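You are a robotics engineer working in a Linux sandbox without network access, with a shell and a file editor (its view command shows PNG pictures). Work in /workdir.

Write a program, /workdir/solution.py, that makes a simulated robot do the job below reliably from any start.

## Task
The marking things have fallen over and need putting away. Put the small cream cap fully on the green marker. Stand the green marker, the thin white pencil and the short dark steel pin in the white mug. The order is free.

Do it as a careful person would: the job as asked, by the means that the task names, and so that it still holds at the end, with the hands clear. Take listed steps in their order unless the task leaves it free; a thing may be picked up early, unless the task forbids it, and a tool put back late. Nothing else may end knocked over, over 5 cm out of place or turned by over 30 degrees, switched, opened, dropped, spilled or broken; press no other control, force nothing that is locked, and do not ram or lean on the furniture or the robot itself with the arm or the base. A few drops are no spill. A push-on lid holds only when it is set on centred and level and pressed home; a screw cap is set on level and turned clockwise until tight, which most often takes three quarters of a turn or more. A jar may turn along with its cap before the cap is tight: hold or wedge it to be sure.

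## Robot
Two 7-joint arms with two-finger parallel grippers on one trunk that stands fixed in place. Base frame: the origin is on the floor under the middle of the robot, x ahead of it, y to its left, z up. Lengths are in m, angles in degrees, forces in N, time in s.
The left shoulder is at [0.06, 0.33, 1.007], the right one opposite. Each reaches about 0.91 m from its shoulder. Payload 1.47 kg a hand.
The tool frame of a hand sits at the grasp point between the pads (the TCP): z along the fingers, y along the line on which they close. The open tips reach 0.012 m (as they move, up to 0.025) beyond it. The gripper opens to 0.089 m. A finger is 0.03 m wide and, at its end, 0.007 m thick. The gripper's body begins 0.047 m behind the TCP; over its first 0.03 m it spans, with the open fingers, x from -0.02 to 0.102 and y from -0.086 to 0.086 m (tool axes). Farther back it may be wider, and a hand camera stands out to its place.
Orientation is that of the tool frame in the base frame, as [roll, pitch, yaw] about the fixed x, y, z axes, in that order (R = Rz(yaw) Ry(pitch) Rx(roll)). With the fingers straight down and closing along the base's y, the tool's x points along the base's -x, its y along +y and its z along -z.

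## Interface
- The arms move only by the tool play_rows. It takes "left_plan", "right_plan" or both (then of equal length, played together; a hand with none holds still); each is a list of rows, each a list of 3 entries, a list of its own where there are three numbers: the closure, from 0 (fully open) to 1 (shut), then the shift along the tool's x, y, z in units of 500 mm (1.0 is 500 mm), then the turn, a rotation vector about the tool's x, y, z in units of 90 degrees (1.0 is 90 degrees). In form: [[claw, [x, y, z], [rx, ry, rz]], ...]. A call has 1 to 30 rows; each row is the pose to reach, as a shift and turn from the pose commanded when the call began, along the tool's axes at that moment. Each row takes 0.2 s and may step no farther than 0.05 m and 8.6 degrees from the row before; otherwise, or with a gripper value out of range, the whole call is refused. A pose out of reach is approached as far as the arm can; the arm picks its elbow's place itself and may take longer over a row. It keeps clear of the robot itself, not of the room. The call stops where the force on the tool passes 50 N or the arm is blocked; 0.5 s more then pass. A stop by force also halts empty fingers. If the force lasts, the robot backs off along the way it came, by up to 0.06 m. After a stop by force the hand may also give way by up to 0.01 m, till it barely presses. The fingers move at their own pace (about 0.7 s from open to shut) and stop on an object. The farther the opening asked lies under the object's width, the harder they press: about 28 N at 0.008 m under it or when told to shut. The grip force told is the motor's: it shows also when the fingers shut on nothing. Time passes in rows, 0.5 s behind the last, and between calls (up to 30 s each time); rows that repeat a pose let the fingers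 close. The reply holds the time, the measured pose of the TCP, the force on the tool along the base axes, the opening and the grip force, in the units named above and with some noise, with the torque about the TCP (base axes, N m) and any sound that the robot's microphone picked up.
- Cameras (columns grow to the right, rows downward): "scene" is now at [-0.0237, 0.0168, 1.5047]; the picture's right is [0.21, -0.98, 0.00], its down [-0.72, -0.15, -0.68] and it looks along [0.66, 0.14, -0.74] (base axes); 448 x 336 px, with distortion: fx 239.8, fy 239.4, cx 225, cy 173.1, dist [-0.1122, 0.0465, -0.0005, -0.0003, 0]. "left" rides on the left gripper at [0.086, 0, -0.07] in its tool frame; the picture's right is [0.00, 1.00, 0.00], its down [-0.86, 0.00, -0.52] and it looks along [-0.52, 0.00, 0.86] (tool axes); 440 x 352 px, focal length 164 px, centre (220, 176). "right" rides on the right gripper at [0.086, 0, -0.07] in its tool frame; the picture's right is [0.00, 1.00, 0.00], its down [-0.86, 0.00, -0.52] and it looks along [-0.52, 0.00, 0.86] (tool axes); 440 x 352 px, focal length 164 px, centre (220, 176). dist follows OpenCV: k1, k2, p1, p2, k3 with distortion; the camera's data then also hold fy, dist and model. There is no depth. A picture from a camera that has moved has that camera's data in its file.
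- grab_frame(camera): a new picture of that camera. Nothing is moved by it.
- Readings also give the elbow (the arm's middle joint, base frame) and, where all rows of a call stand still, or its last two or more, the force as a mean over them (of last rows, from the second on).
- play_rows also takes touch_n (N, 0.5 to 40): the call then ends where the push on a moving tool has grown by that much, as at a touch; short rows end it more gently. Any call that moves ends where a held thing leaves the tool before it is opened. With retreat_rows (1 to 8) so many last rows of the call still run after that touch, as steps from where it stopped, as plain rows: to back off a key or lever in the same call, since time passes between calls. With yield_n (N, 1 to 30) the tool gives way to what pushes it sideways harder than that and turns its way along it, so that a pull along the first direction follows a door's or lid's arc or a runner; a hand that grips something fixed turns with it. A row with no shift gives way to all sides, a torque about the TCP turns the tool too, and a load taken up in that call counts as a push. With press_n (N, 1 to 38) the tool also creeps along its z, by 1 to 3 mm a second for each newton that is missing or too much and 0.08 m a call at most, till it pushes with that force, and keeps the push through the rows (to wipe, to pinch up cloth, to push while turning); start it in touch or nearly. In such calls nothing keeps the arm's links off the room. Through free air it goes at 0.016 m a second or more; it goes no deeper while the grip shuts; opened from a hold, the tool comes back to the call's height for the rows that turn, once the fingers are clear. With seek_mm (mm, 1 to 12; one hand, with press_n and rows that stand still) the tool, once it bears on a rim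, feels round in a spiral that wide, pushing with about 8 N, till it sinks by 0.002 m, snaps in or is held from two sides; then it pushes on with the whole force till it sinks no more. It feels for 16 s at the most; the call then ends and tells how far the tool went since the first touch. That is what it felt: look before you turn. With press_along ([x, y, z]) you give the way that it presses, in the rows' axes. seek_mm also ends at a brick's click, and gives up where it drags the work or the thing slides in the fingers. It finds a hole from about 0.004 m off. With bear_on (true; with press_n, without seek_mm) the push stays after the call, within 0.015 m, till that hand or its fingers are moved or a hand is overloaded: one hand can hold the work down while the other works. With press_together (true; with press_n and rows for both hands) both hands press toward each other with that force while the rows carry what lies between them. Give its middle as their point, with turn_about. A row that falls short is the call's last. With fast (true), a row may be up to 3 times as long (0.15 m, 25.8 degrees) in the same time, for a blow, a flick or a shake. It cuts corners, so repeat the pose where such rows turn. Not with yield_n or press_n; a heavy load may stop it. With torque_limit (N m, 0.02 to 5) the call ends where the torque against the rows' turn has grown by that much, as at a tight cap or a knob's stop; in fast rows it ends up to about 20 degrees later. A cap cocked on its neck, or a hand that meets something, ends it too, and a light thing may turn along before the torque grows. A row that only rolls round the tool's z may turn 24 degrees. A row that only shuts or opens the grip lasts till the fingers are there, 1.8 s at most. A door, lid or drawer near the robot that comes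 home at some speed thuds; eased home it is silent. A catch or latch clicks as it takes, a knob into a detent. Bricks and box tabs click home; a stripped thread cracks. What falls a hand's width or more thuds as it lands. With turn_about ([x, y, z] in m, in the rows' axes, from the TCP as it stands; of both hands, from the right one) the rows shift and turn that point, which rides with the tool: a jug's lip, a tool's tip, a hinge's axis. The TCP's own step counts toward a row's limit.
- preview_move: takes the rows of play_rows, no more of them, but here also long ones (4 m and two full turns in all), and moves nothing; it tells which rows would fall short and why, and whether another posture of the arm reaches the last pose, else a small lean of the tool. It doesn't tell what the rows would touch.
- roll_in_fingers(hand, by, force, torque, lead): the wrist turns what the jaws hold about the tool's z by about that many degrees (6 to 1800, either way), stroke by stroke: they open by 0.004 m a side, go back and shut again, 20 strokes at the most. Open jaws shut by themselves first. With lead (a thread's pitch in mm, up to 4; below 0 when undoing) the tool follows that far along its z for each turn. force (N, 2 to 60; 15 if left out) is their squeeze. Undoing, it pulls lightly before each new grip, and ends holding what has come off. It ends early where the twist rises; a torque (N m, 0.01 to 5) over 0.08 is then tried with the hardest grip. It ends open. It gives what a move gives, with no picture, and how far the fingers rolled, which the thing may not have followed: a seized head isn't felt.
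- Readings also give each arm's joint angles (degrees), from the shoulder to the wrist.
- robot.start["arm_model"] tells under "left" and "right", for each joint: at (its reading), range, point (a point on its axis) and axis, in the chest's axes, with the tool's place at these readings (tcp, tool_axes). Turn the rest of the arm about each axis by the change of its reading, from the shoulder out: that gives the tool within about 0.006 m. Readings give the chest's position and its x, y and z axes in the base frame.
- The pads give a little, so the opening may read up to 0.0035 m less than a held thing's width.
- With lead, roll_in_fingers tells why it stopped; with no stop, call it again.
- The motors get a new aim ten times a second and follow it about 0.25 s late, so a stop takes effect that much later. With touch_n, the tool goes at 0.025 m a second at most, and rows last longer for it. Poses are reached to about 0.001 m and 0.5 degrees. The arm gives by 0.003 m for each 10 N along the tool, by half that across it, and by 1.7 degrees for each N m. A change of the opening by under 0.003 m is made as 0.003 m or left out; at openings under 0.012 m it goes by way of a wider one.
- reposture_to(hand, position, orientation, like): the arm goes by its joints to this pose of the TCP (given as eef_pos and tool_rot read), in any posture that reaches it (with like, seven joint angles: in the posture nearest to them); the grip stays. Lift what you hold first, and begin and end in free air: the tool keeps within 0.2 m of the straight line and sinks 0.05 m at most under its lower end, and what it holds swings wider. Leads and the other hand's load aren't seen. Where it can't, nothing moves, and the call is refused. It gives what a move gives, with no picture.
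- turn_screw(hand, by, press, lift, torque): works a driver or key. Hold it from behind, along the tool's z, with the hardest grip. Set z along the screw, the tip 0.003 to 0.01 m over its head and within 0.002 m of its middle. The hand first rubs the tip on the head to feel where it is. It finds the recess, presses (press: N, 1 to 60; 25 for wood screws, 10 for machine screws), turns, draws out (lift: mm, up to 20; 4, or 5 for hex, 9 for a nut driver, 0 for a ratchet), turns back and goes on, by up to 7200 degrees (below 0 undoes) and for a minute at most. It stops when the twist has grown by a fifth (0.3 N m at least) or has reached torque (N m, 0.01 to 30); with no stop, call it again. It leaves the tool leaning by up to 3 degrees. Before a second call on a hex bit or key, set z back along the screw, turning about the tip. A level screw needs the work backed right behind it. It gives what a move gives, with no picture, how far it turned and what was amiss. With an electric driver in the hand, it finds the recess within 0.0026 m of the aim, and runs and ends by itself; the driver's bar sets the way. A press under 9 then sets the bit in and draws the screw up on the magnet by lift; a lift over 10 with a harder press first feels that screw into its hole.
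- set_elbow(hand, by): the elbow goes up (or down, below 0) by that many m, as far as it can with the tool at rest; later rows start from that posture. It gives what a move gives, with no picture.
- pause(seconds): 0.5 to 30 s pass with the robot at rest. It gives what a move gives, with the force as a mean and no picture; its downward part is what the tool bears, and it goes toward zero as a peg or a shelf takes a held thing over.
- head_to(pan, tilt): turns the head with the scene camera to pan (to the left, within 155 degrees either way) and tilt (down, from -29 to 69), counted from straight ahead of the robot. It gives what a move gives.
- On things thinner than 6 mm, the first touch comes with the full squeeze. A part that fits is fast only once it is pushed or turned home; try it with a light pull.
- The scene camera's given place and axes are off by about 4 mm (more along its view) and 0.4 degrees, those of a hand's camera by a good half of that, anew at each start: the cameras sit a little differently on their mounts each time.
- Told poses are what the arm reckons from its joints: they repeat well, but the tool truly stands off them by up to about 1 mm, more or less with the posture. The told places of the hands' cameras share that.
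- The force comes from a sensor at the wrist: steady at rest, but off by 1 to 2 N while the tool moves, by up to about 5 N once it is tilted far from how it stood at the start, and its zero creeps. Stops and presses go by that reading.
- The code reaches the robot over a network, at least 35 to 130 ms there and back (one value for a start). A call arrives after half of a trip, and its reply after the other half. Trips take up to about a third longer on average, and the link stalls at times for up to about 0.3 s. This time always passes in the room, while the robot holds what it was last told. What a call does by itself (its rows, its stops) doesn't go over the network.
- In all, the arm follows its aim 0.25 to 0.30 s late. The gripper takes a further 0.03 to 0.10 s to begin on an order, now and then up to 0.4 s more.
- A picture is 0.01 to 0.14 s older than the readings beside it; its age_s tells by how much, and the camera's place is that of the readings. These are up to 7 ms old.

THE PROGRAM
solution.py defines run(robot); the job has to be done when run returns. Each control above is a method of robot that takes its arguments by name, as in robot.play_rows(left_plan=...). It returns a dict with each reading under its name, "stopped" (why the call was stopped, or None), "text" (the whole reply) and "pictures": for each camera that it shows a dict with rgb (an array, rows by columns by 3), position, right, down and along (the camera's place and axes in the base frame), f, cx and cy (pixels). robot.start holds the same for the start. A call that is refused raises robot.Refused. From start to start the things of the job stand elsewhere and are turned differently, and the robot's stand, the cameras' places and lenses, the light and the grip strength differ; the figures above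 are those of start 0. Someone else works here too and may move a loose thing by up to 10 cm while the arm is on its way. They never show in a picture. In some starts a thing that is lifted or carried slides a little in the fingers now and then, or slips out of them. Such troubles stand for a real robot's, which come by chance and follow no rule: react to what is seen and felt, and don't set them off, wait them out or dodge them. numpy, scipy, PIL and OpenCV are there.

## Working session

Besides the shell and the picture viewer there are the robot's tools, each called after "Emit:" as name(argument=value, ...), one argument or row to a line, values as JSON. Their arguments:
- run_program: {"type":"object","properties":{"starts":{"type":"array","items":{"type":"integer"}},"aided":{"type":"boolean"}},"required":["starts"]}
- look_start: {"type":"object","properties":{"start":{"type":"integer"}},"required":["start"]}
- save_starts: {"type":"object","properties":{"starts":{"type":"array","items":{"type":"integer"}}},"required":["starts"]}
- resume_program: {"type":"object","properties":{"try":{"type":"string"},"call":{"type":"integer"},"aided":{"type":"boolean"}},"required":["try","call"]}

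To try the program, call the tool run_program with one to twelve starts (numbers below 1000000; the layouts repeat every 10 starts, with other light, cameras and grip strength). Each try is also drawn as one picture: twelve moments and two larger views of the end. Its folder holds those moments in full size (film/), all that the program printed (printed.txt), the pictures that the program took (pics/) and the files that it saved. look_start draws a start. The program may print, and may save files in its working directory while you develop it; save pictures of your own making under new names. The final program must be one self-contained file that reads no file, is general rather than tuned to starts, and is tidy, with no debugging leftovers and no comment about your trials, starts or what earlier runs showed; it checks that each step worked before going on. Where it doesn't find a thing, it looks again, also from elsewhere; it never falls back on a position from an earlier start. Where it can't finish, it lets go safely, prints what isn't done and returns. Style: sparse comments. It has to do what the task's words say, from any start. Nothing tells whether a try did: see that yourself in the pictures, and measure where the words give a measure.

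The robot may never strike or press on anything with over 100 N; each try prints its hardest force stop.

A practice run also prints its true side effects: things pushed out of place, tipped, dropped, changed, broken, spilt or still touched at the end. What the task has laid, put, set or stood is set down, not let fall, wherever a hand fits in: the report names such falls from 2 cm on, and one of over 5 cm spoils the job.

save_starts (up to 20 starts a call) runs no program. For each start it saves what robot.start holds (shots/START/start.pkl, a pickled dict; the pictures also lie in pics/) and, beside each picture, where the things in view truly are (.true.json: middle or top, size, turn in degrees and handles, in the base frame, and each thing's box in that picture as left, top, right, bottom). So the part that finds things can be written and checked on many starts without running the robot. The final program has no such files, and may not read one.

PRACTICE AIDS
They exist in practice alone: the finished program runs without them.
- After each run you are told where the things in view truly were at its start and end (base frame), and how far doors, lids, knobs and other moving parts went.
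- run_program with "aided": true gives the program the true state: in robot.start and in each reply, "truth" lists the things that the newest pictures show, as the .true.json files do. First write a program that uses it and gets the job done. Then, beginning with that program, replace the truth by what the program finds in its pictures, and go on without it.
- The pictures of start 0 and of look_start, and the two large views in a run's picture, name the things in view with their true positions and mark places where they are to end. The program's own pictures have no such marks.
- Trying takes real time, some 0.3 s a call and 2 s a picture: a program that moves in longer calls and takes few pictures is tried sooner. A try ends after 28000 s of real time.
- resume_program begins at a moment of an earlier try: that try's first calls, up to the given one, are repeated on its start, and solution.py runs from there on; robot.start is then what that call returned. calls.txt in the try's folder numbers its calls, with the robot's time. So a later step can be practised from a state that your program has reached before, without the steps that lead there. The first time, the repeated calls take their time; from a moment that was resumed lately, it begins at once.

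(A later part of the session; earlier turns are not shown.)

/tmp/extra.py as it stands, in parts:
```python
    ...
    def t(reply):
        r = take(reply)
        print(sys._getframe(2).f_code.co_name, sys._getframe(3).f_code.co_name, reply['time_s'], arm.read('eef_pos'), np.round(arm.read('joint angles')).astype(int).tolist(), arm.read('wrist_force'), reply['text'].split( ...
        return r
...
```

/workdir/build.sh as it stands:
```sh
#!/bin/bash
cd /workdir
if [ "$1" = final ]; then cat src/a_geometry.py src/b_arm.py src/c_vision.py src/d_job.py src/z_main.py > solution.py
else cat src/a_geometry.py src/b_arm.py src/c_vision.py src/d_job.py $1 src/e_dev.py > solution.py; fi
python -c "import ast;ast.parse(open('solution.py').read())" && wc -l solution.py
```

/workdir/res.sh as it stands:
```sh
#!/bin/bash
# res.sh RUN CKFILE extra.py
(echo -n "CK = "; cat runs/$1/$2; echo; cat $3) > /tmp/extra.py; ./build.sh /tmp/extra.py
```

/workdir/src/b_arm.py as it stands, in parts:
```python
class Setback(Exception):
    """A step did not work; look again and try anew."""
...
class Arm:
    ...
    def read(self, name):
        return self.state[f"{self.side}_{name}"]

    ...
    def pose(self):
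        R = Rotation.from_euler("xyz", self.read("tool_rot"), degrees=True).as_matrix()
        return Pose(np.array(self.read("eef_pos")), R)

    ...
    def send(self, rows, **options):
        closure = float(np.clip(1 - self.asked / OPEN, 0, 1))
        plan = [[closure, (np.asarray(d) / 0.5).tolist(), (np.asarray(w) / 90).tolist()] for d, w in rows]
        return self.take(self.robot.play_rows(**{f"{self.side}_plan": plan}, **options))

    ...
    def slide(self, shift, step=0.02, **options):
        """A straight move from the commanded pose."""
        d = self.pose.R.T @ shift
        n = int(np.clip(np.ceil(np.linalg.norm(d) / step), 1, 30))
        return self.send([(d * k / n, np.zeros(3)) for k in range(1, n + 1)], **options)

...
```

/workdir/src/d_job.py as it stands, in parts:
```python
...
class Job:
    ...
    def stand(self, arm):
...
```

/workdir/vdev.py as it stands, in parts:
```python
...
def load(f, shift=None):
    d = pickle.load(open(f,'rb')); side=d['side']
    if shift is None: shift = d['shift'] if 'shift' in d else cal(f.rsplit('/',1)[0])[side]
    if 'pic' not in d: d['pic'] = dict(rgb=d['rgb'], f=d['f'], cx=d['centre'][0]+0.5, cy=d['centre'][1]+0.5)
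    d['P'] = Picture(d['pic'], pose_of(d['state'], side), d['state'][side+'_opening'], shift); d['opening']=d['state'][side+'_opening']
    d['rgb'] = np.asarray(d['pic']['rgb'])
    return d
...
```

```bash
cd /workdir && sed -n 331,640p src/d_job.py; cat src/e_dev.py src/z_main.py; cat /tmp/x2.py /tmp/verb.py
```

```text
    def grasp(self, arm, kind, pose):
        rod = self.lying[kind]
        arm.grip(JAWS[kind])
        hover = pose.moved((0.04 if rod.upright else 0.03) * Z)
        self.go(arm, hover)
        arm.settle(hover)
        self.confirm(arm, rod)
        if rod.upright:
            if arm.play(arm.line(arm.pose, pose, 0.005), touch_n=3):
                raise Setback("the fingers met something on their way to the cap")
        else:
            doubt = 0.003 if self.table_felt else 0.007
            above = self.lower(arm, pose, doubt, doubt + 0.003)
            if above is not None and above > doubt:
                raise Setback(f"the fingers met something on their way to the {kind}")
            if above is not None:
                self.feel_table(arm.pose.p[2] - TIP)
            arm.slide((self.table + TIP + 0.0009 - arm.pose.p[2]) * Z)
            self.confirm(arm, rod)
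        arm.grip(0)
        if not arm.holds(kind):
            arm.grip(JAWS[kind])
            raise Setback(f"the {kind} was not where the fingers closed")
        arm.load = rod.in_tool(arm.pose)
        arm.load.foot[1] = 0
        arm.load.up = unit(arm.load.up * [1, 0, 1])
        del self.lying[kind]
        arm.slide(0.03 * Z, 0.008)
        self.check_loads()

    def free_spots(self, count):
        spots = grid(self.table, 0.025).reshape(-1, 3)
        costs = (np.linalg.norm(flat(spots) - self.home, axis=1) + np.maximum(0.09 - self.margin(spots), 0) * 5
                 + np.maximum(0.05 - np.minimum(self.clearance(spots), self.leeway(spots)), 0) * 5)
        return spots[np.argsort(costs)[:count]]

    def put_down(self, arm):
        """Sets the held thing on a free place from which it is easy to take again."""
        load = arm.load

        def placing(spot, yaw):
            R, standing = aim(yaw), load.up[2] < -0.6
            up = Z if standing else unit(flat(R @ load.up))
            R = swing(R @ load.up, up) @ R
            rod = Rod(load.kind, spot if standing else spot + RADIUS[load.kind] * Z - LENGTH[load.kind] / 2 * up, up)
            pose, points = Pose(rod.foot - R @ load.foot, R), rod.points()
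            return (self.hand_cost(arm, pose, load.kind) + 2 * np.linalg.norm(flat(spot) - self.home)
                    + 2 * short_of(self.clearance(points).min(), 0.04) + short_of(self.leeway(points).min(), 0.03)
                    + 2 * short_of(self.margin(points).min(), 0.06)), rod, pose

        spots = self.free_spots(30)
        options = [cheapest(placing(spot, yaw) for spot in spots) for yaw in range(0, 360, 30)]
        _, rod, pose = cheapest((cost + cheapest(self.grasps(rod))[0], rod, pose) for cost, rod, pose in options)
        self.go(arm, pose.moved(0.025 * Z))
        self.lower(arm, pose, 0.005, 0.006)
        self.check_loads()
        arm.grip(arm.read("opening") + 0.008)
        self.lying[rod.kind] = rod
        arm.slide(0.04 * Z, 0.008)

    # ---- capping

    def over(self, marker, left_pose, gap):
        """The right hand's pose with the cap in line over the marker's tip, the two hands closing crosswise."""
        arm, load = self.right, self.right.load
        side = unit(np.cross(marker.up, left_pose.R[:, 1]))
        own = np.column_stack([load.up, Y, np.cross(load.up, Y)])
        turns = [np.column_stack([marker.up, y, np.cross(marker.up, y)]) @ own.T for y in (side, -side)]
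        poses = [Pose(marker.top + gap * marker.up - R @ load.foot, R) for R in turns]
        return min(poses, key=lambda pose: arm.strain(pose) + abs(arm.twist(pose)) / 300)

    def stations(self):
        """Poses for the left hand in which it holds the marker out, low over the table."""
        left, right = self.arms
        for spot, yaw, tilt in product(self.free_spots(12), (-60, -30, -90), (65, 45)):
            R = aim(yaw, tilt)
            pose = Pose(spot + 0.025 * Z - R @ left.load.foot, R)
            met = self.over(left.load.in_base(pose), pose, -SEAT)
            points = np.vstack([pose.to_base(left.outline()), met.to_base(right.outline())])
            yield (left.strain(pose) + right.strain(met) + abs(yaw + 60) / 200 + abs(tilt - 65) / 100
                   + np.linalg.norm(flat(spot) - self.home) + short_of(self.leeway(points).min(), 0.03)
                   + short_of(min(self.clearance(points).min(), points[:, 2].min() - self.table), 0.015)), pose

    def line_up(self, before):
        """Each hand's camera sees how far the other hand's thing is off to the side."""
        left, right = self.arms
        for _ in range(5):
            self.go(right, self.over(left.held, left.pose, GAP))
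            right.settle(self.over(left.held, left.pose, GAP))
            cap, marker = right.held, left.held
            cap_score, cap_seen = fit_newcomer(left.look(), before, cap, right.pose, 0.022, 0.008)
            marker_score, marker_seen = fit_held_marker(right.look(), marker, left.pose)
            if cap_score > 0.35:
                right.load = cap_seen.in_tool(right.pose)
            if marker_score > 0.35:
                marker_seen.foot = marker_seen.at((marker.top - marker_seen.top) @ marker_seen.up)
                left.load = marker_seen.in_tool(left.pose)
            miss = right.held.foot - left.held.top
            if np.linalg.norm(np.cross(miss, marker.up)) < 0.0012 and angle(right.held.up, left.held.up) < 3:
                return

    def press_cap(self, offset):
        """Pushes the cap over the tip; tells whether it went home, and backs off if it did not."""
        left, right = self.arms
        marker = left.held
        goal = self.over(marker, left.pose, 0.006)
        right.settle(goal.moved(goal.R[:, 1] * offset[0] + left.pose.R[:, 1] * offset[1]))
        start, zero = right.pose, right.read("wrist_force")

        def depth():
            return (left.held.top - right.held.foot) @ marker.up

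        def push():
            return np.subtract(right.read("wrist_force"), zero) @ marker.up

        right.slide(-(0.006 + SEAT - 0.003) * marker.up, 0.003, touch_n=4)
        home = "snap" in right.heard
        if depth() > SEAT - 0.012 or push() < 2:
            for _ in range(14):
                if push() > (10 if home else 24) or depth() > SEAT + 0.012 or (push() > 5 and depth() < SEAT - 0.012):
                    break
                right.slide(-(0.0015 if home else 0.003) * marker.up)
                home = home or "snap" in right.heard
        home = home or (push() > 20 and abs(depth() - SEAT) < 0.003)
        if not home:
            right.play(right.line(right.pose, start, 0.008))
        for _ in range(12):
            if not home or push() < 2:
                break
            right.slide(np.clip(push() * 0.0004, 0.001, 0.004) * marker.up)
        self.check_loads()
        return home

    def cap_marker(self):
        left, right = self.arms
        self.pick("marker")
        aside = max(0, self.lying["cap"].middle[1] + 0.3 - left.pose.p[1])
        self.go(left, self.lifted_clear(left, left.pose.moved(aside * Y)), 0.02)
        self.pick("cap")
        _, station = cheapest(self.stations())
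        waiting = self.over(left.load.in_base(station), station, GAP).moved(-0.12 * Y)
        self.go(right, self.lifted_clear(right, waiting), 0.02)
        self.go(left, station)
        before = left.look()
        for offset in 0.0015 * np.array([(0, 0), (0, 0), (1, 0), (-1, 0), (0, 1), (0, -1)]):
            self.line_up(before)
            if self.press_cap(offset):
                break
        else:
            self.go(right, self.lifted_clear(right, waiting), 0.02)
            raise Setback("the cap does not go on")
        self.capped = True
        left.load.kind = "capped marker"
        right.grip(0.03)
        right.slide(-0.06 * right.pose.R[:, 2])
        self.make_way(right)
        self.put_down(left)

    # ---- standing things in the mug

    def holding(self, arm, rod, R):
        """The pose near the orientation R in which the arm holds its load as `rod` stands in the mug."""
        R = swing(R @ arm.load.up, rod.up) @ R
        return Pose(self.mug + rod.foot - R @ arm.load.foot, R)

    def stances(self, arm, avoid):
        """Ways to set the held thing down in the mug so that it leans steeply against the rim."""
        kind, other = arm.load.kind, self.other(arm)
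        gap = 0.005 if kind == "pin" else 0.002
        out = MUG_INNER - RADIUS[kind] - gap - (MUG_HEIGHT - MUG_FLOOR) * np.tan(np.radians(LEAN[kind]))
        outline, ahead = hand_points(JAWS[kind]), heading(self.mug - arm.shoulder)
        for side in range(0, 360, 15):
            rod = Rod(kind, out * toward(side) + MUG_FLOOR * Z, turn(Z, side) @ turn(Y, LEAN[kind]) @ Z)
            apart = min([1] + [o.distance(rod.points()).min() for o in self.stood.values()])
            cost = 2 * short_of(apart, 0.025) + sum(angle(toward(side), flat(a.up)) < 40 for a in avoid)
            for swerve in range(-60, 61, 15):
                pose = self.holding(arm, rod, aim(ahead + swerve, 90))
                points = pose.to_base(outline)
                yield (cost + max(arm.strain(pose), arm.strain(pose.moved(RISE))) + abs(swerve) / 300
                       + short_of(self.clearance(points).min(), 0.008) + short_of(other.distance(points).min(), 0.03)
                       + short_of(points[:, 2].min() - self.table, 0.03) + 0.5 * pose.R[2, 2]
                       + 0.2 * abs(toward(side) @ pose.R[:, 1])), rod, pose

    def lookouts(self, arm, work):
        """Poses from which this hand's camera sees the mug, and side on what the other hand holds over it."""
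        other = self.other(arm)
        for yaw, distance in product(-arm.sign * np.arange(20, 121, 10), (0.23, 0.27, 0.32)):
            R = aim(yaw, 60)
            pose = Pose(self.mug + MUG_HEIGHT * Z + distance * (0.74 * Z - 0.67 * toward(yaw)) - R @ CAMERA, R)
            points = pose.to_base(hand_points(OPEN))
            gap = min(other.distance(points, at).min() for at in (work, work.moved(RISE), other.pose))
            yield (arm.strain(pose) + 2 * short_of(gap, 0.04) + short_of(self.leeway(points).min(), 0.01)
                   + 3 * distance - abs(toward(yaw) @ work.R[:, 1])), pose

    def stand(self, arm):
        kind, other, avoid = arm.load.kind, self.other(arm), []
        if arm.load.up[0] < 0:  # a pin taken by its other end
            arm.load = arm.load.flipped()
        _, rod, pose = cheapest(self.stances(arm, avoid))
        self.go(arm, self.lifted_clear(arm, pose.moved(RISE - 0.085 * X)), 0.02)
        other.grip(OPEN)
        self.go(other, cheapest(self.lookouts(other, pose))[1], 0.03)
        before = other.look()
        self.mug = self.locate_mug([before])
        for _ in range(6):
            pose = self.holding(arm, rod, pose.R)
            self.go(arm, pose.moved(RISE))
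            picture, held = other.look(), arm.held
            if np.linalg.norm(self.locate_mug([picture]) - self.mug) > 0.006:
                raise Setback("the mug has moved")
            score, seen = fit_newcomer(picture, before, held, arm.pose, 0.07, 0.002)
            if score < 0.35:
                raise Setback(f"the {kind} is not seen in the hand")
            arm.load = seen.in_tool(arm.pose)
            if np.linalg.norm(seen.foot - held.foot) < 0.008:
                pose = self.holding(arm, rod, pose.R)
                arm.settle(pose.moved(RISE))
                above = self.lower(arm, pose, 0.008, 0.012)
                if not arm.holds(kind) or (above is not None and above < 0.012):
                    break
                avoid.append(rod)
                arm.play(arm.line(arm.pose, pose.moved(RISE), 0.015))
            _, rod, pose = cheapest(self.stances(arm, avoid))
        else:
            raise Setback(f"found no way down into the mug for the {kind}")
        arm.grip(JAWS[kind])
        # Straight back first: rising fingers would catch a clip.
        back = -arm.pose.R[:, 2]
        arm.slide(0.036 * back, 0.006)
        arm.slide(0.08 * unit(back + 0.6 * Z))
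        arm.grip(OPEN)
        pictures = [other.look(), arm.look()]
        self.mug = self.locate_mug(pictures)
        score, rod = find_in_mug(pictures, self.mug, kind, rod)
        if score < STOOD_MATCH:
            raise Setback(f"the {kind} is not seen in the mug")
        self.stood[kind] = rod

    # ---- the whole job

    def free_hands(self):
        for arm in reversed(self.arms):
            if arm.pose.p[2] < self.table + 0.08:
                arm.slide(0.05 * Z)
        for arm in reversed(self.arms):
            if arm.load is not None:
                self.clear_for(arm)
                self.put_down(arm)

    def undone(self):
        return ["cap"] * (not self.capped) + [kind for kind in IN_MUG if kind not in self.stood]

    def do(self, step):
        needed = ["marker", "cap"] if step == "cap" else [step]
        for kind in needed:
            if kind not in self.lying:
                raise NotFound(f"the {kind} is not to be seen")
        if step == "cap":
            self.cap_marker()
        elif self.mug is None:
            raise NotFound("the mug is not to be seen")
        else:
            self.stand(self.pick(step))

    def run(self):
        failures, known, checked = Counter(), False, False
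        while True:
            steps = [step for step in self.undone() if self.capped or step != "capped marker"]
            steps += ["check"] * (bool(self.stood) and not checked)
            step = next((step for step in steps if failures[step] < PATIENCE), None)
            if step is None:
                break
            try:
                if not known:
                    self.free_hands()
                    self.survey()
                    known = True
                elif step == "check":
                    failures[step] += 3
                    seen = self.look_in_mug(self.stood)
                    checked = known = len(seen) == len(self.stood)
                    self.stood = seen
                else:
                    checked = False
                    self.do(step)
            except (Setback, self.robot.Refused) as why:
                print(f"{why}; looking again")
                failures[step] += 4 if isinstance(why, NotFound) else 1
                known = False
        self.finish()

    def finish(self):
        for _ in range(3):
            try:
                self.free_hands()
                for arm in self.arms:
                    self.make_way(arm)
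                break
            except (Setback, self.robot.Refused) as why:
                print(why)
        for step in self.undone():
            print("Not done:", "the cap is not on the marker" if step == "cap" else f"the {step} is not in the mug")

import pickle, sys, traceback, time
NAMES = {"pin": "steel pin", "pencil": "mechanical pencil", "marker": "timber marker", "cap": "marker cap", "capped marker": "timber marker"}
FAULT = globals().get('FAULT', None)
class Spy:
    def __init__(s, robot):
        s._r = robot; s.start = robot.start; s.Refused = robot.Refused; s.T = {t['name']: t for t in robot.start.get('truth', [])}; s.job = None; s.rel = {}; s.k = 0; s.log = open('log.txt', 'w')
    def say(s, *a):
        print(f'[{s.k}]', *a, file=s.log, flush=True)
    def __getattr__(s, name):
        def call(**kw):
            try: rep = getattr(s._r, name)(**kw); s.k += 1
            except s.Refused as e: s.say('REFUSED', name, e); raise
            new = {t['name']: t for t in rep.get('truth', [])}
            if rep.get('heard') or (rep['stopped'] and 'as much as was asked' not in rep['stopped']): s.say('heard', rep.get('heard'), 'stop', (rep['stopped'] or '')[:110])
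            held = {}
            for arm in s.job.arms:
                if arm.load is not None and arm.side + '_eef_pos' in rep:
                    held[NAMES[arm.load.kind]] = Pose(np.array(rep[arm.side + '_eef_pos']), Rotation.from_euler('xyz', rep[arm.side + '_tool_rot'], degrees=True).as_matrix()), arm
            mine = {NAMES[a.load.kind] for a in s.job.arms if a.load} | ({'marker cap'} if s.job.capped else set())
            for n, t in new.items():
                if n in held:
                    pose, arm = held[n]
                    r = pose.R.T @ (np.array(t['centre']) - pose.p); key = (n, arm.side)
                    if key not in s.rel or np.linalg.norm(r - s.rel[key]) > 0.003:
                        m = arm.load.middle if arm.load.kind != 'capped marker' else None
                        s.say('in hand', n, arm.side, np.round(r * 1000, 1), 'model', None if m is None else np.round(m * 1000, 1), 'tilt', t['tilt'], 'exp', round(angle(pose.R @ arm.load.up, Z)), 'op', rep[arm.side + '_opening']); s.rel[key] = r
                elif n in s.T and np.linalg.norm(np.subtract(t['centre'], s.T[n]['centre'])) > 0.0025 and n not in mine:
                    s.say('MOVED', n, s.T[n]['centre'], '->', t['centre'], 'yaw', s.T[n]['yaw'], t['yaw'], 'tilt', s.T[n]['tilt'], t['tilt'], sys._getframe(3).f_code.co_name, sys._getframe(4).f_code.co_name)
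            s.T.update(new)
            return rep
        return call

def instrument(spy):
    G = globals(); count = [0]
    def verr(kind, rod):
        t = spy.T.get(NAMES[kind])
        if t is None or rod is None or rod.foot is None: return ''
        mid = rod.at(LENGTH['marker'] / 2) if kind == 'capped marker' else rod.middle
        return f"err {np.round((mid - t['centre']) * 1000, 1)} tilt {t['tilt']} hd {heading(rod.up):.0f}/{(t['yaw'] + 270) % 360 - 180:.0f}"
    def wrap(name, fmt):
        f = G[name]
        def g(*a, **k):
            r = f(*a, **k)
            if sys._getframe(1).f_code.co_name not in ('find_lying',): spy.say(name, sys._getframe(1).f_code.co_name, fmt(a, r))
            return r
        G[name] = g
    wrap('find_lying', lambda a, r: f'{a[1]} n={len(a[0])} {r[0]:.2f} {verr(a[1], r[1])}')
    wrap('fit_lying', lambda a, r: f'{a[1].kind} {r[0]:.2f} {verr(a[1].kind, r[1])}')
    wrap('find_standing_cap', lambda a, r: f'n={len(a[0])} {r[0]:.2f} {verr("cap", r[1])}')
    def mugerr(m):
        t = spy.T.get('water mug')
        return '' if t is None or m is None else np.round((m - (np.array(t['centre']) - 0.016 * toward(t['yaw'])))[:2] * 1000, 1)
    wrap('find_mug', lambda a, r: f'n={len(a[0])} {r[0]:.2f} {mugerr(r[1])} table {a[1]:.4f}')
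    wrap('find_in_mug', lambda a, r: f'{a[2]} n={len(a[0])} {r[0]:.2f} lean {angle(r[1].up, Z):.0f} true {spy.T.get(NAMES[a[2]], {}).get("tilt")}')
    wrap('mouth_darkness', lambda a, r: f'{r:.2f} hd {heading(a[1].up):.0f}')
    wrap('fit_newcomer', lambda a, r: f'{a[2].kind} {r[0]:.2f} dfoot {np.round(a[3].R.T @ (r[1].foot - a[2].foot) * 1000, 1)} dang {angle(r[1].up, a[2].up):.1f}')
    wrap('fit_held_marker', lambda a, r: f'{r[0]:.2f} dtop {np.round(a[2].R.T @ (r[1].top - a[1].top) * 1000, 1)} dang {angle(r[1].up, a[1].up):.1f}')
    look = Arm.look
    def look2(arm):
        P = look(arm); count[0] += 1
        names = [sys._getframe(k).f_code.co_name for k in range(1, 4)]
        tag = [n for n in names if n not in ('view', '<listcomp>')][0]
        job = spy.job
        pickle.dump(dict(rgb=np.round(np.exp(P.whole) - 10).astype(np.uint8), f=P.f, centre=P.centre, side=arm.side, truth=dict(spy.T), shift=np.median(arm.shifts, axis=0), k=spy.k, table=job.table, mug=job.mug,
                         rods={k: (r.foot, r.up) for k, r in job.lying.items()}, stood=list(job.stood), loads={a.side: (a.load.kind, a.load.foot, a.load.up) for a in job.arms if a.load},
                         state={k: v for k, v in job.state.items() if k not in ('pictures', 'truth', 'text', 'arm_model')}), open(f'p{count[0]:03d}_{tag}.pkl', 'wb'))
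        return P
    Arm.look = look2
    def trace(name, fmt=lambda a, r: ''):
        f = getattr(Job, name)
        def g(*a, **k):
            if name in ('stand', 'pick', 'survey', 'cap_marker', 'put_down'): checkpoint(a[0], spy, name)
            try: r = f(*a, **k)
            except Setback as e:
                if 'get there' in str(e) and not getattr(e, 'told', 0): spy.say([x.read('joint angles') for x in a[0].arms], [x.read('eef_pos') for x in a[0].arms])
                if not getattr(e, 'told', 0): spy.say('SETBACK', name, e); e.told = 1
                raise
            spy.say('done', name, fmt(a, r)); return r
        setattr(Job, name, g)
    trace('choose_grasp', lambda a, r: f'{a[1]} {r[0].side} {r[2]} interim {r[3]} cost {cheapest(a[0].grasps(a[0].lying[a[1]]))[0]:.2f} yaw {heading(r[1].R[:, 0]):.0f}')
    trace('lower', lambda a, r: r if r is None else round(r * 1000, 1))
    trace('press_cap', lambda a, r: r)
    for n in ('survey', 'pick', 'grasp', 'put_down', 'cap_marker', 'stand', 'unwind'): trace(n)

def checkpoint(job, spy, name):
    pack = lambda r: r and (r.kind, r.foot.tolist(), r.up.tolist())
    d = dict(k=spy.k, table=float(job.table), felt=job.table_felt, capped=job.capped, mug=None if job.mug is None else job.mug.tolist(), home=None if job.home is None else job.home.tolist(),
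             lying=[pack(r) for r in job.lying.values()], stood=[pack(r) for r in job.stood.values()], arms=[(a.asked, pack(a.load), np.array(a.shifts).tolist()) for a in job.arms], T=spy.T,
             margin=None if job.margin is None else np.round(job.margin(grid(0, 0.005)), 3).tolist())
    open(f'ck{spy.k:03d}_{name}.txt', 'w').write(repr(d))

def restored(spy, d):
    job = Job.__new__(Job); job.robot = spy; job.state = dict(spy.start); spy.k = d['k']; spy.T = {**d['T'], **spy.T}
    job.left, job.right = job.arms = [Arm(spy, job.state, side) for side in ("left", "right")]
    rod = lambda t: t and Rod(t[0], np.array(t[1]), np.array(t[2]))
    job.table, job.table_felt, job.capped = d['table'], d['felt'], d['capped']; job.mug, job.home = np.array(d['mug']), np.array(d['home'])
    job.lying, job.stood = ({t[0]: rod(t) for t in d[n]} for n in ('lying', 'stood')); job.mistaken = defaultdict(list)
    for a, (asked, load, shifts) in zip(job.arms, d['arms']): a.asked, a.load, a.shifts = asked, rod(load), [np.array(x) for x in shifts]
    M = np.array(d['margin'])
    job.margin = lambda at: ndimage.map_coordinates(M, np.moveaxis(at[..., :2] - SEARCH[:, 0], -1, 0) / 0.005, order=1, cval=-1)
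    return job

def run(robot):
    spy = Spy(robot); instrument(spy); t0 = time.process_time()
    job = restored(spy, CK) if 'CK' in globals() else Job(spy); spy.job = job
    try:
        if not (FAULT and FAULT(job, spy)): job.run()
    except Exception:
        traceback.print_exc()
    spy.say('END', {k.split()[-1]: (v['tilt'], v['foot_top_z'][0]) for k, v in spy.T.items() if 'board' not in k}, 'cpu', round(time.process_time() - t0), 'time', job.state['time_s'])


def run(robot):
    Job(robot).run()
def verbose(arm):
    take = arm.take
    def t(reply):
        r = take(reply)
        print(sys._getframe(2).f_code.co_name, sys._getframe(3).f_code.co_name, reply['time_s'], arm.read('eef_pos'), np.round(arm.read('joint angles')).astype(int).tolist(), arm.read('wrist_force'), reply['text'].split('time_s')[0][:150].strip())
        return r
    arm.take = t
def FAULT(job, spy):
    arm = job.left if job.left.load else job.right
    verbose(arm)
    grip = arm.grip
    def g(o):
        t = spy.T['mechanical pencil']; print(t, 'side', arm.pose.R.T @ flat(arm.held.up).round(3), 'op', arm.read('opening'), 'foot', arm.held.foot.round(4))
        arm.asked = o; arm.load = None
        arm.send([(np.zeros(3), np.zeros(3))]); print(spy.T['mechanical pencil'], arm.read('opening'))
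        raise Setback('end')
    arm.grip = g
    try: job.stand(arm)
    except Setback as e: print(e)
    return True
def verbose(arm):
    take = arm.take
    def t(reply):
        r = take(reply)
        print(sys._getframe(2).f_code.co_name, sys._getframe(3).f_code.co_name, reply['time_s'], arm.read('eef_pos'), np.round(arm.read('joint angles')).astype(int).tolist(), arm.read('wrist_force'), reply['text'].split('time_s')[0][:150].strip())
        return r
    arm.take = t
```

Emit:
resume_program(
  try="014_start24",
  call=139,
  aided=true,
)

```text
start 24: the program ran to its end; ended at 255 s after 10 calls; force stops 0; side effects: none; picture: runs/019_start24/film.png
truly, at the start (base frame, m): timber marker middle [0.521, 0.159, 0.876], turned -90.0 degrees; water mug middle [0.687, -0.006, 0.91], turned -157.0 degrees; mechanical pencil middle [0.493, 0.039, 0.874], turned -90.0 degrees; steel pin middle [0.497, -0.06, 0.875], turned -90.0 degrees; marker cap middle [0.53, -0.131, 0.897], turned -90.0 degrees
truly, at the end (base frame, m): timber marker middle [0.525, 0.104, 0.877], turned -90.0 degrees; water mug middle [0.687, -0.006, 0.91], turned -157.0 degrees; mechanical pencil middle [0.703, -0.033, 0.946], turned -150.0 degrees; steel pin middle [0.722, 0.011, 0.921], turned -77.0 degrees; marker cap middle [0.59, 0.103, 0.878], turned -90.0 degrees; pale end board middle [0.683, 0.385, 0.879], turned -128.0 degrees
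play go 241.6 [0.6043, -0.0173, 1.1015] [46, 5, -21, 118, 126, 42, -139] [-0.2, 0.2, -0.7] 
play go 246.0 [0.6886, -0.0184, 1.1017] [43, 20, -25, 101, 122, 47, -129] [-0.2, 0.0, -0.8] 
play settle 247.0 [0.69, -0.0168, 1.097] [42, 21, -25, 101, 122, 48, -129] [-0.1, 0.1, -1.0] 
play settle 247.8 [0.6888, -0.0172, 1.0969] [43, 20, -25, 101, 122, 47, -129] [0.1, 0.0, -1.0] 
play lower 252.4 [0.6903, -0.0176, 0.9996] [40, 29, -23, 105, 132, 55, -141] [-0.3, -0.1, -1.1] 
slide lower 254.1 [0.6905, -0.0176, 0.9974] [40, 29, -23, 105, 132, 56, -141] [0.2, -0.1, -0.1] 
{'name': 'mechanical pencil', 'centre': [0.703, -0.031, 0.947], 'size': [0.009, 0.007, 0.146], 'yaw': -150.0, 'tilt': 6, 'foot_top_z': [0.873, 1.02]} side [0.01061951 0.06233154 0.0817007 ] op 0.0092 foot [ 0.7034 -0.0241  0.8797]
g stand 255.1 [0.6905, -0.0176, 0.9972] [40, 29, -23, 105, 132, 56, -141] [-0.1, 0.1, -0.5] 
{'name': 'mechanical pencil', 'centre': [0.703, -0.033, 0.946], 'size': [0.009, 0.007, 0.146], 'yaw': -150.0, 'tilt': 8, 'foot_top_z': [0.873, 1.019]} 0.0212
end
```

```bash
cd /workdir && for s in 24 25; do echo == $s; grep -n -E "^\[(13[5-9]|14[0-9]|15[0-9]|16[0-5])\]" runs/014_start$s/log.txt | cut -c1-200 | grep -v -E "find_lying|fit_lying"; done; sed -n 138,156p runs/014_start24/calls.txt | cut -c1-200; cat runs/019_start24/log.txt | cut -c1-200
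```

```text
== 24
67:[135] done lower -0.5
69:[139] in hand mechanical pencil left [-48.7  -0.2  22.1] model [-47.4   0.   21.9] tilt 90 exp 90 op 0.0092
70:[139] done grasp 
71:[139] done pick 
72:[142] find_mug locate_mug n=1 0.56 [-1.1  0.3] table 0.8704
73:[144] find_mug locate_mug n=1 0.54 [-0.5  0.7] table 0.8704
74:[144] fit_newcomer stand pencil 0.98 dfoot [ 4.3 -0.   0.4] dang 0.2
75:[147] done lower 5.7
76:[148] MOVED mechanical pencil [0.701, -0.03, 0.947] -> [0.702, -0.013, 0.927] yaw -150.0 -170.0 tilt 6 43 stand g
77:[153] find_mug locate_mug n=2 0.61 [-0.7 -0.1] table 0.8704
78:[153] find_in_mug stand pencil n=2 0.80 lean 42 true 43
79:[153] done stand 
80:[153] done choose_grasp capped marker left capped marker interim False cost 0.26 yaw 0
82:[156] done choose_grasp capped marker left capped marker interim False cost 0.26 yaw -0
84:[162] done lower -1.3
== 25
70:[137] done choose_grasp pencil left pencil interim False cost 0.18 yaw -0
72:[142] done lower -0.5
74:[146] in hand mechanical pencil left [-48.2  -0.1  23.2] model [-46.8   0.   22. ] tilt 90 exp 90 op 0.0093
75:[146] done grasp 
76:[146] done pick 
77:[149] find_mug locate_mug n=1 0.90 [-1.  -0.9] table 0.8710
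78:[151] find_mug locate_mug n=1 0.83 [-0.  -0.8] table 0.8710
79:[151] fit_newcomer stand pencil 0.98 dfoot [ 2.6 -0.  -0.3] dang 0.1
80:[155] done lower 3.3
81:[156] MOVED mechanical pencil [0.599, -0.078, 0.947] -> [0.585, -0.067, 0.927] yaw -126.0 -131.0 tilt 6 44 stand g
82:[161] find_mug locate_mug n=2 0.71 [ 0.3 -1.3] table 0.8710
83:[161] find_in_mug stand pencil n=2 0.78 lean 42 true 44
84:[161] done stand 
85:[161] done choose_grasp capped marker left capped marker interim False cost 0.17 yaw -0
87:[164] done choose_grasp capped marker left capped marker interim False cost 0.17 yaw 0
138 235.1 s play_rows
139 236.5 s play_rows
140 241.5 s play_rows
141 244.6 s play_rows
142 244.6 s grab_frame
143 245.9 s play_rows
144 246.0 s grab_frame
145 246.9 s play_rows
146 251.5 s play_rows
147 253.2 s play_rows
148 254.6 s play_rows
149 256.3 s play_rows
150 258.1 s play_rows
151 259.8 s play_rows
152 259.9 s grab_frame
153 259.9 s grab_frame
154 263.2 s play_rows
155 267.9 s play_rows
156 268.0 s grab_frame
[140] in hand mechanical pencil left [-48.9  -0.5  22.5] model [-47.4   0.   21.9] tilt 6 exp 6 op 0.0092
[142] find_mug locate_mug n=1 0.57 [-0.5  0.5] table 0.8704
[144] find_mug locate_mug n=1 0.58 [-0.7  0.3] table 0.8704
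[144] fit_newcomer stand pencil 0.98 dfoot [ 3.9 -0.   0.4] dang 0.2
[148] done lower 5.2
[149] SETBACK stand end
[149] END {'marker': (89, 0.869), 'mug': (0, 0.87), 'pencil': (8, 0.873), 'pin': (18, 0.874), 'cap': (89, 0.87), 'plate': (0, 0.857)} cpu 1 time 255.1
```

```bash
cd /workdir && cat > /tmp/x2.py <<'EOF'
def FAULT(job, spy):
    arm = job.left if job.left.load else job.right
    grip = arm.grip
    def g(o):
        arm.grip = grip
        base = arm.pose; load = arm.load
        for extra in (0.002, 0.002, 0.001, 0.001, 0.001, 0, 0, 0, -0.001, -0.001, -0.002, -0.002, -0.003):
            arm.slide(0.004 * Z); f0 = arm.read('wrist_force')[2]
            arm.slide(-0.012 * Z, 0.001, touch_n=2.5); z = arm.pose.p[2]; f1 = arm.read('wrist_force')[2]
            if extra: arm.slide(extra * Z)
            f2 = arm.read('wrist_force')[2]; t0 = spy.T['mechanical pencil']
            grip(o); t = spy.T['mechanical pencil']
            print(extra, z, arm.pose.p[2], f0, f1, f2, t0['centre'], t0['tilt'], '->', t['centre'], t['tilt'])
            if t['tilt'] > 25: break
            grip(0); arm.load = load
        raise Setback('end')
    arm.grip = g
    try: job.stand(arm)
    except Setback as e: print(e)
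    return True
EOF
./res.sh 014_start24 ck139_stand.txt /tmp/x2.py
```

```text
1430 solution.py
```

Emit:
resume_program(
  try="014_start24",
  call=139,
  aided=true,
)

```text
start 24: the program ran to its end; ended at 268 s after 17 calls; force stops 0; side effects: none; picture: runs/020_start24/film.png
truly, at the start (base frame, m): timber marker middle [0.521, 0.159, 0.876], turned -90.0 degrees; water mug middle [0.687, -0.006, 0.91], turned -157.0 degrees; mechanical pencil middle [0.493, 0.039, 0.874], turned -90.0 degrees; steel pin middle [0.497, -0.06, 0.875], turned -90.0 degrees; marker cap middle [0.53, -0.131, 0.897], turned -90.0 degrees
truly, at the end (base frame, m): timber marker middle [0.525, 0.104, 0.877], turned -90.0 degrees; water mug middle [0.687, -0.006, 0.91], turned -157.0 degrees; mechanical pencil middle [0.707, -0.012, 0.928], turned 141.0 degrees; steel pin middle [0.722, 0.011, 0.921], turned -77.0 degrees; marker cap middle [0.59, 0.103, 0.878], turned -90.0 degrees; pale end board middle [0.683, 0.385, 0.879], turned -128.0 degrees
0.002 0.9976 0.9994 -0.9 0.0 -0.9 [0.701, -0.031, 0.948] 6 -> [0.701, -0.033, 0.946] 8
0.002 0.9909 0.9928 -0.9 -0.6 -0.9 [0.707, -0.012, 0.928] 43 -> [0.707, -0.012, 0.928] 43
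end
```

```bash
cd /workdir && cat > /tmp/x2.py <<'EOF'
def FAULT(job, spy):
    arm = job.left if job.left.load else job.right
    grip = arm.grip
    def g(o):
        arm.grip = grip
        arm.slide(0.001 * Z)
        arm.asked = o; arm.load = None
        for k in range(14):
            arm.send([(np.zeros(3), np.zeros(3))] * (1 if k < 8 else 15)); t = spy.T['mechanical pencil']
            print(job.state['time_s'], t['centre'], t['tilt'], t['yaw'], t['size'], t['foot_top_z'], arm.read('opening'))
        raise Setback('end')
    arm.grip = g
    try: job.stand(arm)
    except Setback as e: print(e)
    return True
EOF
./res.sh 014_start24 ck139_stand.txt /tmp/x2.py
```

```text
1425 solution.py
```

Emit:
resume_program(
  try="014_start24",
  call=139,
  aided=true,
)

```text
start 24: the program ran to its end; ended at 284 s after 24 calls; force stops 0; side effects: none; picture: runs/021_start24/film.png
truly, at the start (base frame, m): timber marker middle [0.521, 0.159, 0.876], turned -90.0 degrees; water mug middle [0.687, -0.006, 0.91], turned -157.0 degrees; mechanical pencil middle [0.493, 0.039, 0.874], turned -90.0 degrees; steel pin middle [0.497, -0.06, 0.875], turned -90.0 degrees; marker cap middle [0.53, -0.131, 0.897], turned -90.0 degrees
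truly, at the end (base frame, m): timber marker middle [0.525, 0.104, 0.877], turned -90.0 degrees; water mug middle [0.687, -0.006, 0.91], turned -157.0 degrees; mechanical pencil middle [0.701, -0.033, 0.946], turned -150.0 degrees; steel pin middle [0.722, 0.011, 0.921], turned -77.0 degrees; marker cap middle [0.59, 0.103, 0.878], turned -90.0 degrees; pale end board middle [0.683, 0.385, 0.879], turned -128.0 degrees
257.0 [0.701, -0.033, 0.946] 7 -150.0 [0.009, 0.007, 0.146] [0.873, 1.02] 0.0212
257.8 [0.701, -0.033, 0.946] 7 -150.0 [0.009, 0.007, 0.146] [0.873, 1.02] 0.0212
258.6 [0.701, -0.033, 0.946] 7 -150.0 [0.009, 0.007, 0.146] [0.873, 1.02] 0.0212
259.4 [0.701, -0.033, 0.946] 7 -150.0 [0.009, 0.007, 0.146] [0.873, 1.02] 0.0212
260.1 [0.701, -0.033, 0.946] 7 -150.0 [0.009, 0.007, 0.146] [0.873, 1.02] 0.0212
260.9 [0.701, -0.033, 0.946] 7 -150.0 [0.009, 0.007, 0.146] [0.873, 1.02] 0.0212
261.7 [0.701, -0.033, 0.946] 7 -150.0 [0.009, 0.007, 0.146] [0.873, 1.02] 0.0212
262.5 [0.701, -0.033, 0.946] 7 -150.0 [0.009, 0.007, 0.146] [0.873, 1.02] 0.0212
266.0 [0.701, -0.033, 0.946] 7 -150.0 [0.009, 0.007, 0.146] [0.873, 1.02] 0.0212
269.6 [0.701, -0.033, 0.946] 7 -150.0 [0.009, 0.007, 0.146] [0.873, 1.02] 0.0212
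273.2 [0.701, -0.033, 0.946] 7 -150.0 [0.009, 0.007, 0.146] [0.873, 1.02] 0.0212
276.8 [0.701, -0.033, 0.946] 7 -150.0 [0.009, 0.007, 0.146] [0.873, 1.02] 0.0212
280.3 [0.701, -0.033, 0.946] 7 -150.0 [0.009, 0.007, 0.146] [0.873, 1.02] 0.0212
283.9 [0.701, -0.033, 0.946] 7 -150.0 [0.009, 0.007, 0.146] [0.873, 1.02] 0.0212
end
```

```bash
cd /workdir && sed -i 's/arm.slide(0.001 \* Z)/arm.slide(-0.0008 * Z); print(arm.read("wrist_force"))/; s/range(14)/range(3)/' /tmp/x2.py && ./res.sh 014_start24 ck139_stand.txt /tmp/x2.py
```

```text
1425 solution.py
```

Emit:
resume_program(
  try="014_start24",
  call=139,
  aided=true,
)

```text
start 24: the program ran to its end; ended at 258 s after 12 calls; force stops 0; side effects: none; picture: runs/022_start24/film.png
truly, at the start (base frame, m): timber marker middle [0.521, 0.159, 0.876], turned -90.0 degrees; water mug middle [0.687, -0.006, 0.91], turned -157.0 degrees; mechanical pencil middle [0.493, 0.039, 0.874], turned -90.0 degrees; steel pin middle [0.497, -0.06, 0.875], turned -90.0 degrees; marker cap middle [0.53, -0.131, 0.897], turned -90.0 degrees
truly, at the end (base frame, m): timber marker middle [0.525, 0.104, 0.877], turned -90.0 degrees; water mug middle [0.687, -0.006, 0.91], turned -157.0 degrees; mechanical pencil middle [0.702, -0.033, 0.946], turned -150.0 degrees; steel pin middle [0.722, 0.011, 0.921], turned -77.0 degrees; marker cap middle [0.59, 0.103, 0.878], turned -90.0 degrees; pale end board middle [0.683, 0.385, 0.879], turned -128.0 degrees
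[-0.3, 0.0, 1.4]
256.0 [0.702, -0.033, 0.946] 9 -150.0 [0.009, 0.007, 0.146] [0.873, 1.019] 0.0212
256.8 [0.702, -0.033, 0.946] 9 -150.0 [0.009, 0.007, 0.146] [0.873, 1.019] 0.0212
257.6 [0.702, -0.033, 0.946] 9 -150.0 [0.009, 0.007, 0.146] [0.873, 1.019] 0.0212
end
```

```bash
cd /workdir && grep -n -E "^\[(16[5-9]|17[0-9]|18[0-9]|19[0-9])\]" runs/014_start21/log.txt | cut -c1-330 | head -50; grep -h "fit_newcomer" runs/014_start*/log.txt | sort -k4,4 -s | cut -c1-100 | head -60
```

```text
88:[165] in hand timber marker left [-57.2   1.4  18.3] model None tilt 89 exp 90 op 0.0144
89:[165] done grasp 
90:[165] done pick 
91:[166] in hand timber marker left [-55.5   3.6  20. ] model None tilt 6 exp 6 op 0.0144
92:[168] find_mug locate_mug n=1 0.61 [-1.4  0.5] table 0.8696
93:[170] find_mug locate_mug n=1 0.59 [-1.6 -0.1] table 0.8696
94:[170] fit_newcomer stand capped marker 0.96 dfoot [-8.   0.  -3.7] dang 1.5
95:[172] find_mug locate_mug n=1 0.59 [-1.4  0.1] table 0.8696
96:[172] fit_newcomer stand capped marker 0.93 dfoot [-1.4 -0.   2.5] dang 1.0
97:[175] MOVED water mug [0.735, -0.042, 0.91] -> [0.733, -0.044, 0.91] yaw -142.0 -141.0 tilt 0 0 lower g
98:[175] MOVED mechanical pencil [0.771, -0.011, 0.946] -> [0.768, -0.012, 0.946] yaw -87.0 -86.0 tilt 9 9 lower g
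99:[175] done lower None
100:[177] in hand timber marker left [-54.3   5.2  14.8] model None tilt 5 exp 5 op 0.0144
101:[179] in hand timber marker left [-55.3   3.   17.5] model None tilt 6 exp 6 op 0.0144
102:[179] REFUSED reposture_to it found no way there; nothing moved
103:[179] REFUSED reposture_to it found no way there; nothing moved
104:[179] REFUSED reposture_to it found no way there; nothing moved
105:[179] done unwind 
106:[180] [[41.7, 67.5, 23.2, 31.3, 65.8, -71.2, -77.1], [48.5, 22.3, -51.0, 107.5, 90.8, 60.2, -110.0]] [[0.7046, 0.0045, 1.1189], [0.6782, -0.1483, 1.0097]]
107:[180] SETBACK stand the left hand did not get there (out of reach)
108:[184] REFUSED reposture_to it found no way there; nothing moved
109:[184] REFUSED reposture_to it found no way there; nothing moved
110:[184] REFUSED reposture_to it found no way there; nothing moved
111:[184] done unwind 
112:[185] [[8.0, 57.9, 81.2, 65.6, 103.8, -94.7, -175.0], [14.0, -43.3, -18.2, 137.8, -3.9, 60.8, -21.1]] [[0.5176, 0.034, 0.9968], [0.4201, -0.3595, 1.1009]]
113:[185] SETBACK put_down the left hand did not get there (out of reach)
114:[188] REFUSED reposture_to it found no way there; nothing moved
115:[188] REFUSED reposture_to it found no way there; nothing moved
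116:[188] REFUSED reposture_to it found no way there; nothing moved
117:[188] done unwind 
118:[189] [[0.4, 47.3, 82.6, 73.4, 114.5, -94.6, -175.5], [14.0, -43.3, -18.2, 137.8, -4.0, 60.8, -21.2]] [[0.4822, 0.0621, 1.0519], [0.42, -0.3597, 1.101]]
119:[189] SETBACK put_down the left hand did not get there (out of reach)
120:[192] REFUSED reposture_to it found no way there; nothing moved
121:[192] REFUSED reposture_to it found no way there; nothing moved
122:[192] REFUSED reposture_to it found no way there; nothing moved
123:[192] done unwind 
124:[193] [[-2.2, 47.5, 85.9, 75.8, 114.5, -94.7, -175.6], [14.0, -43.3, -18.2, 137.8, -4.0, 60.8, -21.2]] [[0.4764, 0.0651, 1.0556], [0.42, -0.3597, 1.101]]
125:[193] SETBACK put_down the left hand did not get there (out of reach)
126:[196] REFUSED reposture_to it found no way there; nothing moved
127:[196] REFUSED reposture_to it found no way there; nothing moved
128:[196] REFUSED reposture_to it found no way there; nothing moved
129:[196] done unwind 
130:[197] [[-3.9, 46.7, 87.0, 77.7, 115.5, -94.0, -175.3], [14.0, -43.3, -18.2, 137.8, -4.0, 60.8, -21.2]] [[0.4718, 0.0671, 1.0574], [0.42, -0.3597, 1.101]]
131:[197] SETBACK put_down the left hand did not get there (out of reach)
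[46] fit_newcomer line_up cap 0.98 dfoot [ 3.4  0.  -0.4] dang 0.5
[49] fit_newcomer line_up cap 0.99 dfoot [-0.3 -0.   1.5] dang 0.1
[45] fit_newcomer line_up cap 0.99 dfoot [-2.6  0.  -0.3] dang 3.9
[48] fit_newcomer line_up cap 0.99 dfoot [-0.4 -0.  -1.5] dang 0.1
[47] fit_newcomer line_up cap 0.99 dfoot [-1.6 -0.  -0. ] dang 0.1
[50] fit_newcomer line_up cap 0.99 dfoot [ 0.6 -0.  -0.4] dang 0.4
[68] fit_newcomer line_up cap 0.99 dfoot [ 1.  -0.   0.8] dang 0.2
[73] fit_newcomer line_up cap 1.00 dfoot [-0.6  0.   0.2] dang 0.8
[77] fit_newcomer line_up cap 0.98 dfoot [ 1.2  0.  -0.1] dang 4.9
[81] fit_newcomer line_up cap 0.99 dfoot [-0.2  0.   0.8] dang 1.0
[69] fit_newcomer line_up cap 0.99 dfoot [-0.4  0.   1.5] dang 0.9
[45] fit_newcomer line_up cap 0.98 dfoot [-1.9  0.  -1.5] dang 2.0
[48] fit_newcomer line_up cap 0.99 dfoot [-0.1 -0.  -0.4] dang 0.0
[170] fit_newcomer stand capped marker 0.96 dfoot [-8.   0.  -3.7] dang 1.5
[172] fit_newcomer stand capped marker 0.93 dfoot [-1.4 -0.   2.5] dang 1.0
[148] fit_newcomer stand capped marker 0.95 dfoot [-4.5  0.   0. ] dang 0.0
[171] fit_newcomer stand capped marker 0.98 dfoot [-1.7 -0.  -0.3] dang 0.1
[178] fit_newcomer stand capped marker 0.91 dfoot [-4.3 -0.   0.9] dang 0.9
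[202] fit_newcomer stand capped marker 0.95 dfoot [-4.3 -0.  -0.8] dang 0.3
[154] fit_newcomer stand capped marker 0.98 dfoot [-5.6 -0.   0.9] dang 0.4
[142] fit_newcomer stand pencil 0.97 dfoot [ 5.3 -0.  -2. ] dang 1.0
[121] fit_newcomer stand pencil 0.99 dfoot [-0.8 -0.   1. ] dang 0.5
[144] fit_newcomer stand pencil 0.98 dfoot [ 4.3 -0.   0.4] dang 0.2
[151] fit_newcomer stand pencil 0.98 dfoot [ 2.6 -0.  -0.3] dang 0.1
[173] fit_newcomer stand pencil 0.77 dfoot [ 3.6 -0.  -1.3] dang 0.3
[126] fit_newcomer stand pencil 0.70 dfoot [ 0.8 -0.  -0.6] dang 0.1
[116] fit_newcomer stand pin 0.94 dfoot [-3.2  0.  -0.9] dang 0.8
[92] fit_newcomer stand pin 0.96 dfoot [-6.   0.   1.4] dang 0.8
[91] fit_newcomer stand pin 0.97 dfoot [-2.8 -0.   1.7] dang 1.2
[125] fit_newcomer stand pin 0.99 dfoot [-0.3 -0.   3.9] dang 2.4
[145] fit_newcomer stand pin 0.96 dfoot [-0.2  0.   0.9] dang 0.7
[91] fit_newcomer stand pin 1.00 dfoot [-1.1  0.  -0.1] dang 0.0
[98] fit_newcomer stand pin 0.97 dfoot [ 0.6 -0.  -1.3] dang 0.8
```

```bash
cd /workdir && python -c "
import pickle,glob
d=pickle.load(open(sorted(glob.glob('shots/*/start.pkl'))[0],'rb'))
for s in ('left','right'):
    print(d['arm_model'][s]); print(d[s+'_eef_pos'], d[s+'_tool_rot'], d[s+'_joint angles'])
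print([k for k in d]); print(d['chest position'])
"; cat t4.py; grep -c . runs/014_start21/calls.txt
```

```text
{'at': [61.18, -16.52, -21.91, 88.76, -6.37, 106.52, -141.75], 'range': [[-175.0, 175.0], [-116.0, 118.0], [-175.0, 175.0], [-3.0, 181.0], [-175.0, 175.0], [-95.0, 178.0], [-175.0, 175.0]], 'point': [[0.06, 0.33, 0.0], [0.06, 0.33, 0.0], [0.0198, 0.403, 0.2809], [0.0595, 0.3715, 0.2948], [0.3054, 0.1884, 0.466], [0.3054, 0.1884, 0.466], [0.3651, 0.1414, 0.369]], 'axis': [[0.0, 0.0, -1.0], [0.8761, 0.4821, 0.0], [0.1371, -0.2491, -0.9587], [0.6404, 0.7607, -0.1061], [-0.7526, 0.5939, -0.2845], [0.6194, 0.7851, 0.0002], [-0.0002, -0.0001, 1.0]], 'slides': [False, False, False, False, False, False, False], 'tcp': [0.3651, 0.1414, 0.2192], 'tool_axes': [[-1.0, 0.0005, -0.0002], [0.0005, 1.0, 0.0001], [0.0002, 0.0001, -1.0]]}
[0.3652, 0.1412, 1.2262] [180.0, 0.0, 180.0] [61.2, -16.5, -21.9, 88.8, -6.4, 106.5, -141.8]
{'at': [40.5, -16.01, 1.36, 82.13, 0.43, 113.88, -137.9], 'range': [[-175.0, 175.0], [-116.0, 118.0], [-175.0, 175.0], [-3.0, 181.0], [-175.0, 175.0], [-95.0, 178.0], [-175.0, 175.0]], 'point': [[0.06, -0.33, 0.0], [0.06, -0.33, 0.0], [-0.0014, -0.3825, 0.2816], [0.0361, -0.3488, 0.2961], [0.2452, -0.1598, 0.5056], [0.2452, -0.1598, 0.5056], [0.3017, -0.109, 0.4086]], 'axis': [[0.0, 0.0, 1.0], [-0.6495, 0.7604, 0.0], [-0.2097, -0.1791, 0.9612], [-0.6667, 0.7453, -0.0066], [0.6798, 0.6116, 0.4048], [-0.669, 0.7433, 0.0004], [-0.0003, 0.0002, -1.0]], 'slides': [False, False, False, False, False, False, False], 'tcp': [0.3017, -0.1089, 0.2588], 'tool_axes': [[-1.0, 0.002, 0.0003], [0.002, 1.0, 0.0002], [-0.0003, 0.0002, -1.0]]}
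[0.3018, -0.1088, 1.2656] [180.0, 0.0, 179.9] [40.5, -16.0, 1.4, 82.1, 0.4, 113.9, -137.9]
['stopped', 'text', 'time_s', 'left_eef_pos', 'left_tool_rot', 'left_wrist_force', 'left_ft_torque', 'left_opening', 'left_finger_force', 'left_joint angles', 'left_elbow', 'right_eef_pos', 'right_tool_rot', 'right_wrist_force', 'right_ft_torque', 'right_opening', 'right_finger_force', 'right_joint angles', 'right_elbow', 'chest position', 'chest axes', 'head pan, tilt', 'pictures', 'arm_model']
[0.0001, -0.0001, 1.0068]
import pickle,glob,sys
run,a,b=sys.argv[1],int(sys.argv[2]),int(sys.argv[3])
for f in sorted(glob.glob(f'runs/{run}/p*.pkl')):
    d=pickle.load(open(f,'rb')); st=d['state']
    if a<=d['k']<=b:
        print(d['k'],f.split('/')[-1],d['side'])
        for s in ('left','right'): print('   ',s,st[s+'_eef_pos'],st[s+'_tool_rot'],st[s+'_joint angles'])
253
```

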